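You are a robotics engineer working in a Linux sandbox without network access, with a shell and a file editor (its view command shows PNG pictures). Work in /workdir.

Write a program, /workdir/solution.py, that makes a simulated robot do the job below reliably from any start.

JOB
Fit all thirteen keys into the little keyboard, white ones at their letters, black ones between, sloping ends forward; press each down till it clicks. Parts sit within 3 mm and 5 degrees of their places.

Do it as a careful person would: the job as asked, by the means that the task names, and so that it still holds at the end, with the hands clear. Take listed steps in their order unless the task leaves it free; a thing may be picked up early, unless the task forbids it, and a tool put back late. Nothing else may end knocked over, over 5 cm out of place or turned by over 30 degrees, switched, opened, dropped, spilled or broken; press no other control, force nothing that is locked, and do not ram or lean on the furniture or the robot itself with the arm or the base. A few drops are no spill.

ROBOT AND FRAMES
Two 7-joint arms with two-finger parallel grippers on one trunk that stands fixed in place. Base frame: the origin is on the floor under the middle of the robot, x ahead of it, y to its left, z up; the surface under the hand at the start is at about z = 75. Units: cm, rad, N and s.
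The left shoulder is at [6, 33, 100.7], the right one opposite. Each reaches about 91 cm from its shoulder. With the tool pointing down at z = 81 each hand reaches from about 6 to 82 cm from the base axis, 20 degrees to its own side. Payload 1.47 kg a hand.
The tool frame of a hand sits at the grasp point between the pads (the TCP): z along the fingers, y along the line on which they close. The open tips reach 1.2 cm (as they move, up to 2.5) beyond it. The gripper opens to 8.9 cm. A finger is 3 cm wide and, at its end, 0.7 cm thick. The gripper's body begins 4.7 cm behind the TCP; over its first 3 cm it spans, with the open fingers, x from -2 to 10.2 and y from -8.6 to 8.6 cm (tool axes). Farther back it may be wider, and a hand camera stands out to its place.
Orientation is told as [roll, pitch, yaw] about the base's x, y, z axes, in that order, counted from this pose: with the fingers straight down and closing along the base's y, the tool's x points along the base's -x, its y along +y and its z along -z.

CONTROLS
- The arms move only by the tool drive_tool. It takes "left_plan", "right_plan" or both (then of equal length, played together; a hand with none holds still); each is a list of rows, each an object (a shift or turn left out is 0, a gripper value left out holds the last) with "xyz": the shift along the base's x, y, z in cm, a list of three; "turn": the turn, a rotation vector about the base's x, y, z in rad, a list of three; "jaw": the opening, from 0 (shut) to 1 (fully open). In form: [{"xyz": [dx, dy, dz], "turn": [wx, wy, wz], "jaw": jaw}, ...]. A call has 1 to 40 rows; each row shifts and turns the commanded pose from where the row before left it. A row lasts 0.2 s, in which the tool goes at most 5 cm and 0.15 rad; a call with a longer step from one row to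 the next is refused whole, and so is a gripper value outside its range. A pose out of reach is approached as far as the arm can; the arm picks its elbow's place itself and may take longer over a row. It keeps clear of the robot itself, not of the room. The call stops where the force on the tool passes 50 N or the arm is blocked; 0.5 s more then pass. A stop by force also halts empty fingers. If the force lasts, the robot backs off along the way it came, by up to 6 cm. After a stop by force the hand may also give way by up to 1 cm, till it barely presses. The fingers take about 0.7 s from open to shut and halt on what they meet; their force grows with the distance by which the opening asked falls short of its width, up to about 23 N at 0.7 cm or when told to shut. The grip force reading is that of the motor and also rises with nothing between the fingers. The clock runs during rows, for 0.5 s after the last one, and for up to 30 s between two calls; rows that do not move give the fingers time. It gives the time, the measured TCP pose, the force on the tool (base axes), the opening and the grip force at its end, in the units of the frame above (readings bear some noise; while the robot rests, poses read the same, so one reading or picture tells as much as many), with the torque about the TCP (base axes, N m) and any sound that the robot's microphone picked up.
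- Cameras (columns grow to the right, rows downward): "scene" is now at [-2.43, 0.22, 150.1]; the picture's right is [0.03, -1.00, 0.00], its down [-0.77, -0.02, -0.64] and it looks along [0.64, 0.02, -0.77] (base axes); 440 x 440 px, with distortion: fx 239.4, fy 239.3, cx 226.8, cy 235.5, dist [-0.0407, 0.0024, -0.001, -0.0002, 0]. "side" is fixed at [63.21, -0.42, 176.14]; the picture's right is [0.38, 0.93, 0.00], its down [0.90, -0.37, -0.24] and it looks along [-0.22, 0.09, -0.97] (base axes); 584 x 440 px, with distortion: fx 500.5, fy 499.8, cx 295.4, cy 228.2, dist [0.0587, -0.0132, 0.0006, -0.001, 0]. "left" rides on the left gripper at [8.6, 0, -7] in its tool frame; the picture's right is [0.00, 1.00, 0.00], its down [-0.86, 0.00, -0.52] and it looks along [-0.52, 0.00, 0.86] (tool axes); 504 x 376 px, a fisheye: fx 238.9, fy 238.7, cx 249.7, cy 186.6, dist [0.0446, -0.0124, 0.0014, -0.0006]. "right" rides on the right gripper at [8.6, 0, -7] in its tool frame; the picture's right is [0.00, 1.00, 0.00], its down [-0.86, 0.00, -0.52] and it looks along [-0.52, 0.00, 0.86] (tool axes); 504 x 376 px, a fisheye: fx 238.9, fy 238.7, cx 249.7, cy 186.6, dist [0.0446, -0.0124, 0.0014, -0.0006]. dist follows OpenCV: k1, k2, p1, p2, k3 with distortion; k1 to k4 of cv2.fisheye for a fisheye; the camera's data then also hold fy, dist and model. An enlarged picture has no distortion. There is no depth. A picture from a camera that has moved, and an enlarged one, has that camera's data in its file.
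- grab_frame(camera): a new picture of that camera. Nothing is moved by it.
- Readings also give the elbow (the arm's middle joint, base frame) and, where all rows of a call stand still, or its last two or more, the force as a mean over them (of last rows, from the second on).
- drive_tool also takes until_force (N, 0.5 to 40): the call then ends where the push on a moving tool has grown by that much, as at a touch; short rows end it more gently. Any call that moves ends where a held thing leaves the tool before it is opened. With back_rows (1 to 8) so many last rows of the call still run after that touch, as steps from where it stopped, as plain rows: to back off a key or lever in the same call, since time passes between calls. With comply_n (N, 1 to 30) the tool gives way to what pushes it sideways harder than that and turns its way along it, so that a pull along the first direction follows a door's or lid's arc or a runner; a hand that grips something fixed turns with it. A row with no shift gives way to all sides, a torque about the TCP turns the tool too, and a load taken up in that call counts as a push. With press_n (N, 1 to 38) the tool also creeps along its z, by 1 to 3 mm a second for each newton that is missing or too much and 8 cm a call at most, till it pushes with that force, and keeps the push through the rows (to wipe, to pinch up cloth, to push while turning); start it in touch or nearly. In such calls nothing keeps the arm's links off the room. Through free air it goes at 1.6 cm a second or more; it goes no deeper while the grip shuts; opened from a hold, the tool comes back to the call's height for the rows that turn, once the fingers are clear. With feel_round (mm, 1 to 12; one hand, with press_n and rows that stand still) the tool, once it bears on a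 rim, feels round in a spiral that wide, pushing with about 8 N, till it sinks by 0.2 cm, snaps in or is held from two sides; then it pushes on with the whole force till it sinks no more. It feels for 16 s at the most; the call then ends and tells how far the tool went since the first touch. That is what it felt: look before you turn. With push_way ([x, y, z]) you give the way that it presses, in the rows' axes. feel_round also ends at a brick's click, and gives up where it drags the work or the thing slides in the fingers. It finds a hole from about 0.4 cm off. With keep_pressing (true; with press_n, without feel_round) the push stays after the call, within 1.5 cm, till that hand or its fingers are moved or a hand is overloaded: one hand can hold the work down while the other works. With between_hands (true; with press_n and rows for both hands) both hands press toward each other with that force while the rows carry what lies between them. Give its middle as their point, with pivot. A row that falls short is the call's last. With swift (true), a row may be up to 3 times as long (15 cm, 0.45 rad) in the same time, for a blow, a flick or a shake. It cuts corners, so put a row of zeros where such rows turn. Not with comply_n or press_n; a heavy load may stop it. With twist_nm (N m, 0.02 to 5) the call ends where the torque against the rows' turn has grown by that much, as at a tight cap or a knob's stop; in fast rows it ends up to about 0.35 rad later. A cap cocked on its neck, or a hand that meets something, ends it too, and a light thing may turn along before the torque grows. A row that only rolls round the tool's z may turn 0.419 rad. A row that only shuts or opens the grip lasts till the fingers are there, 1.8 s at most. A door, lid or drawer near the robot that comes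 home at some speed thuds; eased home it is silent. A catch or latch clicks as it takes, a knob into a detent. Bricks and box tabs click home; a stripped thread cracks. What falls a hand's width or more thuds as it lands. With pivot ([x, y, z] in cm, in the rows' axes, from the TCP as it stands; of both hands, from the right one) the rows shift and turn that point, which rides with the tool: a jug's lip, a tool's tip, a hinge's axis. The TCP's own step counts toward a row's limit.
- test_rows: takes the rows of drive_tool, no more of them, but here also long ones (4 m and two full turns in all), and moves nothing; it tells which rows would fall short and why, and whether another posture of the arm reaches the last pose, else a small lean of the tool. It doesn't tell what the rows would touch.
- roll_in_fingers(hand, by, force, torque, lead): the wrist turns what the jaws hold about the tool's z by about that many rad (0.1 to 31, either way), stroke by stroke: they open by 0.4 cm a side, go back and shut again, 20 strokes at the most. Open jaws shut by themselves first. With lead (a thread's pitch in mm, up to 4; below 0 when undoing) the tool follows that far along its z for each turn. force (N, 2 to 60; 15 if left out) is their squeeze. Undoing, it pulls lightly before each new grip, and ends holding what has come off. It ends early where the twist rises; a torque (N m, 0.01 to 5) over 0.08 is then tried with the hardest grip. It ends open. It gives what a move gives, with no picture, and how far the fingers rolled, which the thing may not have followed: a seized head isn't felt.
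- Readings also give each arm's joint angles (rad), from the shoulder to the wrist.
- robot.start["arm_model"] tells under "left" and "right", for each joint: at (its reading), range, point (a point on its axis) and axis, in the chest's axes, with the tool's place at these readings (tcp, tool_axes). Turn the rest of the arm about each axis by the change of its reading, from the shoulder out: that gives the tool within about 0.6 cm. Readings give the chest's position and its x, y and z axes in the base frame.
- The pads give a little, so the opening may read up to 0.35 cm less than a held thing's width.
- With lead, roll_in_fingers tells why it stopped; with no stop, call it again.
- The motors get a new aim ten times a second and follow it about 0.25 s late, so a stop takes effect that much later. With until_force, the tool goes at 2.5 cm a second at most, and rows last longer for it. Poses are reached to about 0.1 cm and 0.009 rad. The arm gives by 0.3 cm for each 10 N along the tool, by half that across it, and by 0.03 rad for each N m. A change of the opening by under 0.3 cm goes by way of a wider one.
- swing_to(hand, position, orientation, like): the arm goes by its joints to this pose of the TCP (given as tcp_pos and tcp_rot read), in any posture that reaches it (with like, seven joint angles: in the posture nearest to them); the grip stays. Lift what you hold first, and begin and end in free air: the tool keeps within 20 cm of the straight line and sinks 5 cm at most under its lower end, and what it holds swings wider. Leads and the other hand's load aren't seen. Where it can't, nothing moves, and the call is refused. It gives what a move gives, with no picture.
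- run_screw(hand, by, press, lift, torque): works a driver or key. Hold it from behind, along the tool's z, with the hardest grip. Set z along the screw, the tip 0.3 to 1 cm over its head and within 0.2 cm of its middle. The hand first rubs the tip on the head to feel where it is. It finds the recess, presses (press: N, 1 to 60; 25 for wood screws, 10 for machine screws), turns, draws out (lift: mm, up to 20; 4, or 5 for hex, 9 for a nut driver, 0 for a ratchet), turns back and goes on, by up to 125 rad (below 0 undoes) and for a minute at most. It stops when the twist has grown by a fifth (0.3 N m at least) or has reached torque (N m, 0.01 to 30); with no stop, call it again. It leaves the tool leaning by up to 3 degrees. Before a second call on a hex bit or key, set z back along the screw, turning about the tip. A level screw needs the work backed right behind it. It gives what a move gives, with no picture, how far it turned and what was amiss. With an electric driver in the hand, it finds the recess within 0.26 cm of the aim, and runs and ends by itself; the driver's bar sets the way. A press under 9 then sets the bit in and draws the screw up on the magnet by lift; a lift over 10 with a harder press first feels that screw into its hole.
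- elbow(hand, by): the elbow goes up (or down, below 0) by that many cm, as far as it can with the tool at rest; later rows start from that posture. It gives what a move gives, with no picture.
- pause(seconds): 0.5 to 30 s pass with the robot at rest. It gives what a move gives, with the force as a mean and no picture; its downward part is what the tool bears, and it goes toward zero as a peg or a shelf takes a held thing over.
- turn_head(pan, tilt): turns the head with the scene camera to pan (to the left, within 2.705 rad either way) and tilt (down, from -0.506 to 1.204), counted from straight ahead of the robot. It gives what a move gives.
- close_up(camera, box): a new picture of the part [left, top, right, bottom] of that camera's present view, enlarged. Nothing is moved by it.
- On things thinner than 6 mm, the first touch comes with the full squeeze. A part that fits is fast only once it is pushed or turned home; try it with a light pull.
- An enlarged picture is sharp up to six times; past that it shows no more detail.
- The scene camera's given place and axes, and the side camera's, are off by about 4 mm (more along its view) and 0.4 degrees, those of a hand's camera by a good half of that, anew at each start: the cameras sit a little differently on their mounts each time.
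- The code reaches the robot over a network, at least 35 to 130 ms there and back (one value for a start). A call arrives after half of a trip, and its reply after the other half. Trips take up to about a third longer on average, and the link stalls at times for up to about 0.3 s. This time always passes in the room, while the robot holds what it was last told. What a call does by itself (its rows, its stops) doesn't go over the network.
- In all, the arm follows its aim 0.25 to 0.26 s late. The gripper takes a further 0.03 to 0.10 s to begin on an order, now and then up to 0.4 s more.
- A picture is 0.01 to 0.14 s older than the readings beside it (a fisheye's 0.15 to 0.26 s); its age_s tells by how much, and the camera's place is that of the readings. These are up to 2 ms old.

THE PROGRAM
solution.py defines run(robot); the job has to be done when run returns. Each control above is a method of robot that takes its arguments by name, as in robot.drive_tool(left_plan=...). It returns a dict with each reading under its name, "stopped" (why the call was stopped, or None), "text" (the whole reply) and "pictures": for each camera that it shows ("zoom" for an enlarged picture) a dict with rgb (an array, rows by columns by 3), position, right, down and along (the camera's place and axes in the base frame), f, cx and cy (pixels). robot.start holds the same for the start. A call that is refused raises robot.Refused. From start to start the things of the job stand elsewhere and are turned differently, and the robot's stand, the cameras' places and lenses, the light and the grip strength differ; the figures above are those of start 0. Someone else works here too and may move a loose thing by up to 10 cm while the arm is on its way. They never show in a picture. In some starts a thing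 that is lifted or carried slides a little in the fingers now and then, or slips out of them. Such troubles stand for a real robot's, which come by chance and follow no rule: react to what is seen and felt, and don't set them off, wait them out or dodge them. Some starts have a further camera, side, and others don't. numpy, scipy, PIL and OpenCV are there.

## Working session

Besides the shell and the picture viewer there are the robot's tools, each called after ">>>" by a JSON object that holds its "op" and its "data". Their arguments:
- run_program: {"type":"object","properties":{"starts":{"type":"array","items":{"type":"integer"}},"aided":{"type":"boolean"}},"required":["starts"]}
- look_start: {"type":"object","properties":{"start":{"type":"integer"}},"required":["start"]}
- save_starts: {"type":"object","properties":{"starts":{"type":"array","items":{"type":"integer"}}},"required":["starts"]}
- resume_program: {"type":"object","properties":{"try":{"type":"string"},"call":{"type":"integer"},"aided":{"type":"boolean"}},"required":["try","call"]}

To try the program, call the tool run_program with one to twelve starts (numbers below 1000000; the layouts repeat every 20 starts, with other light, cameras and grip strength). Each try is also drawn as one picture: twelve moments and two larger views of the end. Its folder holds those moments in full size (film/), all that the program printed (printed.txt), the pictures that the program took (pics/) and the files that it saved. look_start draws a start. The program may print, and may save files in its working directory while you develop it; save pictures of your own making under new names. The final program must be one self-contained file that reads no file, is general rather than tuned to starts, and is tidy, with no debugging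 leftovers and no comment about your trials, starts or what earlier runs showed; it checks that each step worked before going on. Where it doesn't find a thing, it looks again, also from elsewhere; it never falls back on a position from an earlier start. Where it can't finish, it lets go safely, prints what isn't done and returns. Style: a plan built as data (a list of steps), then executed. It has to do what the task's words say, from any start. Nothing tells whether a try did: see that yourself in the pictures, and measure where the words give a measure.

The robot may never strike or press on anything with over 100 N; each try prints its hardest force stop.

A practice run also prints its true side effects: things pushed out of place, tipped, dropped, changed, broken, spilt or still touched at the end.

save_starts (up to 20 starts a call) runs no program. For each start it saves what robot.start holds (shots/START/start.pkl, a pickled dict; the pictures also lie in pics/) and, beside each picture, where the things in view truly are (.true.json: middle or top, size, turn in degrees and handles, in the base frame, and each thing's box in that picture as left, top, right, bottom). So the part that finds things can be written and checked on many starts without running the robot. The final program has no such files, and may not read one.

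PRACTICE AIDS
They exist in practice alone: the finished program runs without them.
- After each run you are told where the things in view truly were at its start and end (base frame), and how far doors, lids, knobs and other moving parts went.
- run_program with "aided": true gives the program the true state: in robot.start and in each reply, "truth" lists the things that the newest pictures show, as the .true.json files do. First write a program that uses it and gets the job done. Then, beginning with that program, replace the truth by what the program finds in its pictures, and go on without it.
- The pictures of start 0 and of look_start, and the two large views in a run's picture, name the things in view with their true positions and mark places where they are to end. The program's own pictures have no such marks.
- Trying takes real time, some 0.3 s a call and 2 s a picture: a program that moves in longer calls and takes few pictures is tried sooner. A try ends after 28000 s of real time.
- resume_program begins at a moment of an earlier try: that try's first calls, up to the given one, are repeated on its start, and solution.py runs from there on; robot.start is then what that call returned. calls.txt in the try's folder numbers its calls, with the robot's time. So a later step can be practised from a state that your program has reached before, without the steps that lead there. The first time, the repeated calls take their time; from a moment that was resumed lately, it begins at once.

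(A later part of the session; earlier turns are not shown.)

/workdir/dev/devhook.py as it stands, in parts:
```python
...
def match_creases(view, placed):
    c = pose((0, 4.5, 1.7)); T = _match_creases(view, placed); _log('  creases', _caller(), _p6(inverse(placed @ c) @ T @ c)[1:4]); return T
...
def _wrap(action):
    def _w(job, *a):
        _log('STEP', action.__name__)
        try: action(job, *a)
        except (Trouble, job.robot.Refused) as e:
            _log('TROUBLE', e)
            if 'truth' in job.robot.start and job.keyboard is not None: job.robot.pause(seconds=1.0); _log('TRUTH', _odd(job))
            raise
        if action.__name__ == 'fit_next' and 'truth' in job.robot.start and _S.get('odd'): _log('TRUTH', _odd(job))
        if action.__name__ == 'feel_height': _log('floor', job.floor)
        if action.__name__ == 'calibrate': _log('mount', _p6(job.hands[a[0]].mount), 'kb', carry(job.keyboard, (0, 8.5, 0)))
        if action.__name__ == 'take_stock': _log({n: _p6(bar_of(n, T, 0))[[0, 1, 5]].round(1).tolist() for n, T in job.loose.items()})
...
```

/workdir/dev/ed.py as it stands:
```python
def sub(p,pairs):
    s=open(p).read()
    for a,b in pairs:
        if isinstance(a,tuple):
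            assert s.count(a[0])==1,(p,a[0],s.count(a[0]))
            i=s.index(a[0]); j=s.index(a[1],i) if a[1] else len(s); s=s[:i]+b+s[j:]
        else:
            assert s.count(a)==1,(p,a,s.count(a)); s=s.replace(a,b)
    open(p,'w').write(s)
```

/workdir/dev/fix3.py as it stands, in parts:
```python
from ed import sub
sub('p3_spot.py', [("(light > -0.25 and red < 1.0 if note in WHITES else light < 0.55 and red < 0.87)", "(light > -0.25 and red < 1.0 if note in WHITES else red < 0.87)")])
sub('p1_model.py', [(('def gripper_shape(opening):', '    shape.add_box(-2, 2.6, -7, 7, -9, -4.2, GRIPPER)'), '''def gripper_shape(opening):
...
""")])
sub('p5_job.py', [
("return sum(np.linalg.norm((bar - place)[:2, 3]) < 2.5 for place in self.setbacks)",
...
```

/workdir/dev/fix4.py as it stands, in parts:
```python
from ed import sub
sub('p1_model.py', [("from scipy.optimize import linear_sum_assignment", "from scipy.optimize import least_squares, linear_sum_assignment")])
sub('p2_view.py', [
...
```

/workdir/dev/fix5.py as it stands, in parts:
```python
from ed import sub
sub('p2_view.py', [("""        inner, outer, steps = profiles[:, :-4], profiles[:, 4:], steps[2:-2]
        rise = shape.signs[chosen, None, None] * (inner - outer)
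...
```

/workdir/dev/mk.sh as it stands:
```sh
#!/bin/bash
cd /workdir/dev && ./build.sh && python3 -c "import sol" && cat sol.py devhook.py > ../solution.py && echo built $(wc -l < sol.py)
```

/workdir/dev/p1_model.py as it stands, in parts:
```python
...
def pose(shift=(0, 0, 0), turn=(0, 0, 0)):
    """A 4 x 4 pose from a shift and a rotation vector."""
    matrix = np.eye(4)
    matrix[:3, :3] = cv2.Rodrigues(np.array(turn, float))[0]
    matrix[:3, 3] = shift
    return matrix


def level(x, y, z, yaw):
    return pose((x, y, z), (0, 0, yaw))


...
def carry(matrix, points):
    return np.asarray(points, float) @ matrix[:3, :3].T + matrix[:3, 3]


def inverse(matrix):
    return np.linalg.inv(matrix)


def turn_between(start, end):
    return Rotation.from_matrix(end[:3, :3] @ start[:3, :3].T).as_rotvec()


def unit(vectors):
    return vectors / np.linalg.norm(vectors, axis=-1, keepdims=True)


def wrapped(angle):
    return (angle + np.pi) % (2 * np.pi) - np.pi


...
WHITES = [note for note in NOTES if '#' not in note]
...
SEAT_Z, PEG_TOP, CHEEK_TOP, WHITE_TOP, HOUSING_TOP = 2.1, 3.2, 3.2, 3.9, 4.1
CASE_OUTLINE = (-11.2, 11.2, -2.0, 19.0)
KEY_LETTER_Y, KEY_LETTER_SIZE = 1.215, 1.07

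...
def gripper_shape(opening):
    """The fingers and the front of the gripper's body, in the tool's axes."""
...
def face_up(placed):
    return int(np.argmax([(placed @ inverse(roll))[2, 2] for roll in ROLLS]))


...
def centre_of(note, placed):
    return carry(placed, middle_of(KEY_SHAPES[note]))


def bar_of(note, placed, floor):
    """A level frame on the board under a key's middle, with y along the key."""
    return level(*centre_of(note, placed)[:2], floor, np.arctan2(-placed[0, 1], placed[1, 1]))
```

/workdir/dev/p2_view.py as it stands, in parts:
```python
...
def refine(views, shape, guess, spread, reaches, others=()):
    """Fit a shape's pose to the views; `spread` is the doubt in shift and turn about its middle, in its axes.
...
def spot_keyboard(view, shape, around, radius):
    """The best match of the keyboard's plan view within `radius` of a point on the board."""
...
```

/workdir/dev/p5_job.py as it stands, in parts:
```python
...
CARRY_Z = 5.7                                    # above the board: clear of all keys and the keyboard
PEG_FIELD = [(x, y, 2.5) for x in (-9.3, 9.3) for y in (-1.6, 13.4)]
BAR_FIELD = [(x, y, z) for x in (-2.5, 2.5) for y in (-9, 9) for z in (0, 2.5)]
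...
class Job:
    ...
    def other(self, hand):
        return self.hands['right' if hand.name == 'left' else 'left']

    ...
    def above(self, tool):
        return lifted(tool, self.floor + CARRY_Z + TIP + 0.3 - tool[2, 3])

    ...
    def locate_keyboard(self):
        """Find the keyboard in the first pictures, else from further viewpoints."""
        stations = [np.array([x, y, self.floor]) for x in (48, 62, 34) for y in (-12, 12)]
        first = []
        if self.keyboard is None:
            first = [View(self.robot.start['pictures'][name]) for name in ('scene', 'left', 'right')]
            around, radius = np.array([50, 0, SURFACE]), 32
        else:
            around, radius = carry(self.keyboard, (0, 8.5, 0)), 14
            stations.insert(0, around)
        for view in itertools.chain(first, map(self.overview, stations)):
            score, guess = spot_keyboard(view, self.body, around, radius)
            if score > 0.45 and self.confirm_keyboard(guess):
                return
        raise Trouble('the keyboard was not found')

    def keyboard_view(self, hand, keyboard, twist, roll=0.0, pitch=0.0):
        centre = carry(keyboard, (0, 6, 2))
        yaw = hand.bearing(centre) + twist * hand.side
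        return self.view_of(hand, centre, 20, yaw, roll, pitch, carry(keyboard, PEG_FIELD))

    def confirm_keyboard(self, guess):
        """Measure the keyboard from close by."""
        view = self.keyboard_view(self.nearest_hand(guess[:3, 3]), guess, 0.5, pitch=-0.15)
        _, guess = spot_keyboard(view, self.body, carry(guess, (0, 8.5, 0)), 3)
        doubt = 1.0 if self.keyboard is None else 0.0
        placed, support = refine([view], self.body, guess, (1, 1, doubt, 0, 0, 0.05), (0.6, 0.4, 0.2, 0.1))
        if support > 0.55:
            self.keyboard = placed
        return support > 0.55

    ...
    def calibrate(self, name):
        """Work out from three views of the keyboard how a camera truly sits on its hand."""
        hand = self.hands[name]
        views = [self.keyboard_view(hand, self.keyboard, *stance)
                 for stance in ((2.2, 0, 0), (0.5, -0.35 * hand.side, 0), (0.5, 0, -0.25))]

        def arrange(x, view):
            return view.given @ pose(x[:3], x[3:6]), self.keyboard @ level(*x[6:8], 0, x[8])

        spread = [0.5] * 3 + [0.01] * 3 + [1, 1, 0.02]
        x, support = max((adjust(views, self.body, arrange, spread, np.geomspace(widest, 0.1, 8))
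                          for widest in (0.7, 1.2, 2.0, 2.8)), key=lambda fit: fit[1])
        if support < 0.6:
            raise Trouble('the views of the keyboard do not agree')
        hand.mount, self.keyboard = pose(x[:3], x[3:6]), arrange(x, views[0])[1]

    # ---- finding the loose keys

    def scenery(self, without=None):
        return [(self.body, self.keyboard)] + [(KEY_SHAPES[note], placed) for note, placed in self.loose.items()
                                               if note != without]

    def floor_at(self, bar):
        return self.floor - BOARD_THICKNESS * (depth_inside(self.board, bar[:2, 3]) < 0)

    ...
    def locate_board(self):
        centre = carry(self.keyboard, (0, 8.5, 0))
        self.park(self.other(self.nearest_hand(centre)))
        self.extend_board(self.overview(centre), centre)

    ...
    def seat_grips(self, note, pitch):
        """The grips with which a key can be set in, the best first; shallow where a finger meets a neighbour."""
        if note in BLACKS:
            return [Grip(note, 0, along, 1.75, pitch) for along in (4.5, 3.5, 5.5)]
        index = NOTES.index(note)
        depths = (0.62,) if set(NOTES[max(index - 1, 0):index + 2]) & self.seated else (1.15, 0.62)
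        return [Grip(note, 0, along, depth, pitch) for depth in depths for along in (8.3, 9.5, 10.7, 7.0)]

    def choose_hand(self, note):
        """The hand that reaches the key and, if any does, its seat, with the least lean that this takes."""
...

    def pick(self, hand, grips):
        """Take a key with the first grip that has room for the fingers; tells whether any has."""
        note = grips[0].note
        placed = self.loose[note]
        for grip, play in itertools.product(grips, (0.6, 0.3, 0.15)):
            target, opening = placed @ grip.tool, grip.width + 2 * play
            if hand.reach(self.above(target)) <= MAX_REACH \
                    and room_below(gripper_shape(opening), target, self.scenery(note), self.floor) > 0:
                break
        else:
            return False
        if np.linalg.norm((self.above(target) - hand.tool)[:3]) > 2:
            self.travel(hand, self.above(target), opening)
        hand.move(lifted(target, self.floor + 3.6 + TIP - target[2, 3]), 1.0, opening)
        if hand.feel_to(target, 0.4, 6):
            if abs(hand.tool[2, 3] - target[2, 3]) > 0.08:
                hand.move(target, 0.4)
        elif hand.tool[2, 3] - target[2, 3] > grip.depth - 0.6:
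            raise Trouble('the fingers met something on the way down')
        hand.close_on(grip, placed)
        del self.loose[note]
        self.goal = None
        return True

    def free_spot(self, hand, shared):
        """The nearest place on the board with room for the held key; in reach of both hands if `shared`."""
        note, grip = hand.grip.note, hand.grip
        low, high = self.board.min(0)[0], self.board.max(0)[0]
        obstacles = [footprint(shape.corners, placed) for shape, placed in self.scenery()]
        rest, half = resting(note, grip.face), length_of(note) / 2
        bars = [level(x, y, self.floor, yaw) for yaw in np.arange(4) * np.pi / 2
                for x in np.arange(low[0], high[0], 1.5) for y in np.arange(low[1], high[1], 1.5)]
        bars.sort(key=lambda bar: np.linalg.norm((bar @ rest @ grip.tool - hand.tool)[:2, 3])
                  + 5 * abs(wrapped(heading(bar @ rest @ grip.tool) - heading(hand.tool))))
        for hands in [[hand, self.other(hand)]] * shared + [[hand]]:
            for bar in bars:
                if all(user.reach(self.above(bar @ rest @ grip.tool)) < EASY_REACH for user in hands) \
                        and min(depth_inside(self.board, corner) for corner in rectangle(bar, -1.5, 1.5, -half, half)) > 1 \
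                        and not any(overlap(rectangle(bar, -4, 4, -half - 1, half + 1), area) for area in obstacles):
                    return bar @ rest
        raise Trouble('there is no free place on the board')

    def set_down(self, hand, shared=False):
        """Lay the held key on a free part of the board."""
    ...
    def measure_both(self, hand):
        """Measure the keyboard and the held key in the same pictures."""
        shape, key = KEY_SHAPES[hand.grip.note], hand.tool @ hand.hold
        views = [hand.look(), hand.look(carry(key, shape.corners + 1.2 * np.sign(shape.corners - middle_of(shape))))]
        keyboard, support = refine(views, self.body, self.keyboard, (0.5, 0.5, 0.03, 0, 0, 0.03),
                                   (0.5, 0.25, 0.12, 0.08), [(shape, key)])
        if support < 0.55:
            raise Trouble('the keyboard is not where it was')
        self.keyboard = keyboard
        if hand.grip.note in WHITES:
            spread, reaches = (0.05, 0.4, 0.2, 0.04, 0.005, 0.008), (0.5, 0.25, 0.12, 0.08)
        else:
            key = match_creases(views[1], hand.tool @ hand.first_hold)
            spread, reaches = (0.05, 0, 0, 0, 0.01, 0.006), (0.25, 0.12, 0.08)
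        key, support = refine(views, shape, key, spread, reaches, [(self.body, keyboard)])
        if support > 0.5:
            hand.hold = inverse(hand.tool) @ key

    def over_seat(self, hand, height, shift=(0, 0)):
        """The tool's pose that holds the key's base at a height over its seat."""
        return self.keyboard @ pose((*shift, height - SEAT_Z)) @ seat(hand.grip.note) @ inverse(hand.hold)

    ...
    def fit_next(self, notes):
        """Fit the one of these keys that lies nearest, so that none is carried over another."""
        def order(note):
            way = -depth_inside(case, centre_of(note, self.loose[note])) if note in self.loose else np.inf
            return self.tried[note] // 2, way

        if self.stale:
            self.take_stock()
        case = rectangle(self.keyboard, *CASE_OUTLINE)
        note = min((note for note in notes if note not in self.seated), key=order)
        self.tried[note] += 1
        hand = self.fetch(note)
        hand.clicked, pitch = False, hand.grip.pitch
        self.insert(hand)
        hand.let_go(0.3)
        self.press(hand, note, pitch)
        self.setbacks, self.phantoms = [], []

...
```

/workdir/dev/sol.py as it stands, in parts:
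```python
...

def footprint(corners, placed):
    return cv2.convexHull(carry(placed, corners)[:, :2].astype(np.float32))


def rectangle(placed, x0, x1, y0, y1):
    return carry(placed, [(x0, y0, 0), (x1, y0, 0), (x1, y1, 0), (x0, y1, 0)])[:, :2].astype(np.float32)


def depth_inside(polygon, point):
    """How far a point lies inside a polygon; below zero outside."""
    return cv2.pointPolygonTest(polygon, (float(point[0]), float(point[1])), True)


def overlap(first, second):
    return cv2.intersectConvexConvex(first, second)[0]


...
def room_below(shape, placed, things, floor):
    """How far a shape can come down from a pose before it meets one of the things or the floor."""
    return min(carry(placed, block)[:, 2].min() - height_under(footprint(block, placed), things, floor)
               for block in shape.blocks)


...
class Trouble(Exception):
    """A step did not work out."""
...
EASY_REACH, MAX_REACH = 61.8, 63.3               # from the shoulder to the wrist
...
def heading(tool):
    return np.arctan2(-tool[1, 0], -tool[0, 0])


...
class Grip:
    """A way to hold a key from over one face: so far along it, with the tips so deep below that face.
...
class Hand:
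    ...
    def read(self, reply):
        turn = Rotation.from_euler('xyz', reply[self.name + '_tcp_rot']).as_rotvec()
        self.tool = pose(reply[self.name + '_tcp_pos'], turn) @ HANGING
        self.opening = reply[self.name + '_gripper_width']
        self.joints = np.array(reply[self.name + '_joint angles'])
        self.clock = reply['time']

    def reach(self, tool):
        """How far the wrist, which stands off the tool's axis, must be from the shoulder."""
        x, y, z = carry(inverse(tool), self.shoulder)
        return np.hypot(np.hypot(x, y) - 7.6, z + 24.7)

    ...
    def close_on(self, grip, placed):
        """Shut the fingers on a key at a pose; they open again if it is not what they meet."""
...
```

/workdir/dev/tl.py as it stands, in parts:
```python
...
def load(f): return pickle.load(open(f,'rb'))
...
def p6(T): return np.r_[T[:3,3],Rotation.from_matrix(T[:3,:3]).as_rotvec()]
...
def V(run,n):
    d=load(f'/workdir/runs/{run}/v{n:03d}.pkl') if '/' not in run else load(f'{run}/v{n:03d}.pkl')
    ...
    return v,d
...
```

```bash
cd /workdir/dev; cat > fix6.py <<'EOF'
from ed import sub
sub('p1_model.py', [("def unit(vectors):", '''def change_between(start, end):
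    """The shift and the turn from one pose to another, as six numbers."""
    return np.r_[(end - start)[:3, 3], turn_between(start, end)]


def unit(vectors):''')])
sub('p2_view.py', [("def footprint(corners, placed):", '''def fit_keyboard(view, shape, guess, spread):
    """The keyboard's pose within a few cm of a guess, and its support."""
    _, guess = spot_keyboard(view, shape, carry(guess, CASE_MIDDLE), 3)
    return refine([view], shape, guess, spread, np.geomspace(0.7, 0.1, 8))


def footprint(corners, placed):''')])
sub('p1_model.py', [("CASE_OUTLINE = (-11.2, 11.2, -2.0, 19.0)\n", "CASE_OUTLINE, CASE_MIDDLE = (-11.2, 11.2, -2.0, 19.0), (0, 8.5, 0)\n")])
sub('p5_job.py', [
("PEG_FIELD = [", """MOUNT_DOUBT = np.repeat((0.3, 0.004), 3)         # how far a hand's camera may sit off, in shift and turn
SIGHT_DOUBT = np.repeat((0.05, 0.004), 3)        # the same for one sighting of the keyboard
PEG_FIELD = ["""),
("around, radius = carry(self.keyboard, (0, 8.5, 0)), 14", "around, radius = carry(self.keyboard, CASE_MIDDLE), 14"),
("        centre = carry(self.keyboard, (0, 8.5, 0))\n", "        centre = carry(self.keyboard, CASE_MIDDLE)\n"),
(("        _, guess = spot_keyboard(view, self.body, carry(guess, (0, 8.5, 0)), 3)", "        if support > 0.55:\n            self.keyboard = placed"),
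 "        placed, support = fit_keyboard(view, self.body, guess, (1, 1, float(self.keyboard is None), 0, 0, 0.05))\n"),
(("        hand = self.hands[name]\n        views = [self.keyboard_view", "    # ---- finding the loose keys"), '''        def keyboard_at(x):
            return self.keyboard @ level(*x[6:8], 0, x[8])

        def misses(x):
            errors = [change_between(keyboard_at(x) @ middle, camera @ pose(x[:3], x[3:6]) @ seen @ middle)
                      for camera, seen in sightings]
            return np.append(x[:6] / MOUNT_DOUBT, errors / SIGHT_DOUBT)

        hand, middle, sightings = self.hands[name], pose((0, 6, 2)), []
        for stance in ((2.2, 0, 0), (0.5, -0.35 * hand.side, 0), (0.5, 0, -0.25)):
            view = self.keyboard_view(hand, self.keyboard, *stance)
            placed, support = fit_keyboard(view, self.body, self.keyboard, (1, 1, 1, 0.02, 0.02, 0.05))
            if support > 0.7:
                sightings.append((view.given, inverse(view.camera) @ placed))
        fit = least_squares(misses, np.zeros(9)) if len(sightings) > 1 else None
        if fit is None or np.abs(fit.fun).max() > 6:
            raise Trouble('the views of the keyboard do not agree')
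        hand.mount, self.keyboard = pose(fit.x[:3], fit.x[3:6]), keyboard_at(fit.x)

'''),
(("        if hand.grip.note in WHITES:\n            spread, reaches", "    def over_seat"), '''        gripped, others = hand.tool @ hand.first_hold, [(self.body, keyboard)]
        if hand.grip.note in WHITES:
            gripped, _ = refine(views, shape, gripped, (0.05, 0.4, 0, 0, 0.005, 0.008), (0.5, 0.25, 0.12), others)
            spread, starts = (0.05, 0.4, 0.2, 0.04, 0.005, 0.008), [(gripped, (0.08, 0.08)), (key, (0.5, 0.25, 0.12, 0.08))]
        else:
            spread, starts = (0.05, 0, 0, 0, 0.01, 0.006), [(match_creases(views[1], gripped), (0.25, 0.12, 0.08))]
        key, support = max((refine(views, shape, start, spread, reaches, others) for start, reaches in starts),
                           key=lambda fit: fit[1])
        if support > 0.5:
            hand.hold = inverse(hand.tool) @ key

'''),
(("        bars = [level(x, y, self.floor, yaw) for yaw in np.arange(4)", "        raise Trouble('there is no free place on the board')"), '''        bars = [level(x, y, self.floor, yaw) for yaw in np.arange(4) * np.pi / 2
                for x in np.arange(low[0], high[0]) for y in np.arange(low[1], high[1])]
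        bars = [bar for bar in bars
                if all(depth_inside(self.board, corner) > 0.5 for corner in rectangle(bar, -1.5, 1.5, -half, half))]
        bars.sort(key=lambda bar: np.linalg.norm((bar @ rest @ grip.tool - hand.tool)[:2, 3])
                  + 5 * abs(wrapped(heading(bar @ rest @ grip.tool) - heading(hand.tool))))
        for hands, width in itertools.product([[hand, self.other(hand)]] * shared + [[hand]], (4.0, 3.3, 2.6, 2.0)):
            for bar in bars:
                room = rectangle(bar, -width, width, -half - width / 4, half + width / 4)
                if not any(overlap(room, area) for area in obstacles) \\
                        and all(user.reach(self.above(bar @ rest @ grip.tool)) < EASY_REACH for user in hands):
                    return bar @ rest
'''),
(("    def pick(self, hand, grips):", "        if np.linalg.norm((self.above(target) - hand.tool)[:3]) > 2:"), '''    def roomy_grip(self, hand, grips):
        """The first of some grips that is in reach and has room for the fingers, with their opening; else None."""
        for grip, play in itertools.product(grips, (0.6, 0.3, 0.15)):
            target, opening = self.loose[grip.note] @ grip.tool, grip.width + 2 * play
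            if hand.reach(self.above(target)) <= MAX_REACH \\
                    and room_below(gripper_shape(opening), target, self.scenery(grip.note), self.floor) > 0:
                return grip, opening
        return None

    def hemmed_in(self, note):
        """Whether a key stands upright but has no room round it for the grip that sets it in."""
        hand, pitch = self.choose_hand(note)
        return not face_up(self.loose[note]) and not self.roomy_grip(hand, self.seat_grips(note, pitch))

    def pick(self, hand, grips):
        """Take a key with the first grip that has room for the fingers; tells whether any has."""
        chosen = self.roomy_grip(hand, grips)
        if not chosen:
            return False
        grip, opening = chosen
        placed = self.loose[grip.note]
        target = placed @ grip.tool
'''),
("        hand.close_on(grip, placed)\n        del self.loose[note]\n", "        hand.close_on(grip, placed)\n        del self.loose[grip.note]\n"),
("""        \"\"\"Fit the one of these keys that lies nearest, so that none is carried over another.\"\"\"
        def order(note):
            way = -depth_inside(case, centre_of(note, self.loose[note])) if note in self.loose else np.inf
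            return self.tried[note] // 2, way
""", """        \"\"\"Fit the nearest of these keys, so that none is carried over another; awkward ones wait for more room.\"\"\"
        def order(note):
            if note not in self.loose:
                return self.tried[note] // 2, True, np.inf
            return self.tried[note] // 2, self.hemmed_in(note), -depth_inside(case, centre_of(note, self.loose[note]))
"""),
])
EOF
python3 fix6.py && ./mk.sh; sed -i 's/carry(job.keyboard, (0, 8.5, 0))/carry(job.keyboard, CASE_MIDDLE)/' devhook.py; cat > t35.py <<'EOF'
from tl import *
class R:
    start=load('/workdir/shots/0/start.pkl')
j=Job(R)
v,d=V('015_start103',80); j.keyboard=d['keyboard']; j.board=d['board']; j.loose=dict(d['loose']); h=j.hands['left']
t=time.time(); print({n:j.hemmed_in(n) for n in j.loose},time.time()-t)
placed=j.loose.pop('A'); h.grip=Grip('A',0,2.5,0.8); h.tool=placed@h.grip.tool
for sh in (False,True):
    t=time.time(); print(p6(bar_of('A',j.free_spot(h,sh),0)),time.time()-t)
print(j.board.min(0),j.board.max(0))
EOF
python3 t35.py
```

```text
Traceback (most recent call last):
  File "/workdir/dev/fix6.py", line 8, in <module>
    sub('p2_view.py', [("def footprint(corners, placed):", '''def fit_keyboard(view, shape, guess, spread):
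    ~~~^^^^^^^^^^^^^^^^^^^^^^^^^^^^^^^^^^^^^^^^^^^^^^^^^^^^^^^^^^^^^^^^^^^^^^^^^^^^^^^^^^^^^^^^^^^^^^^^^^^^
  File "/workdir/dev/ed.py", line 8, in sub
    assert s.count(a)==1,(p,a,s.count(a)); s=s.replace(a,b)
           ^^^^^^^^^^^^^
AssertionError: ('p2_view.py', 'def footprint(corners, placed):', 0)
Traceback (most recent call last):
  File "/workdir/dev/t35.py", line 6, in <module>
    t=time.time(); print({n:j.hemmed_in(n) for n in j.loose},time.time()-t)
                            ^^^^^^^^^^^
AttributeError: 'Job' object has no attribute 'hemmed_in'
```

```bash
cd /workdir/dev; python3 - <<'EOF'
s=open('fix6.py').read()
i=s.index("sub('p1_model.py', [(\"def unit"); j=s.index("sub('p2_view.py'")
s=s[:i]+s[j:].replace("sub('p2_view.py'","sub('p3_spot.py'",1)
open('fix6.py','w').write(s)
EOF
python3 fix6.py && ./mk.sh && grep -c "def change_between" sol.py && python3 t35.py
```

```text
built 1536
1
{'high C': False, 'A': True, 'C': False, 'E': False, 'G': False, 'B': False, 'F': False, 'D': False, 'G#': False, 'C#': False, 'F#': False, 'D#': False, 'A#': False} 0.28331661224365234
[47.471 13.715  0.    -0.    -0.    -1.571] 0.2409970760345459
[47.471 13.715  0.    -0.    -0.    -1.571] 0.24130463600158691
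[[ 39.471 -45.285]] [[69.471 41.082]]
```

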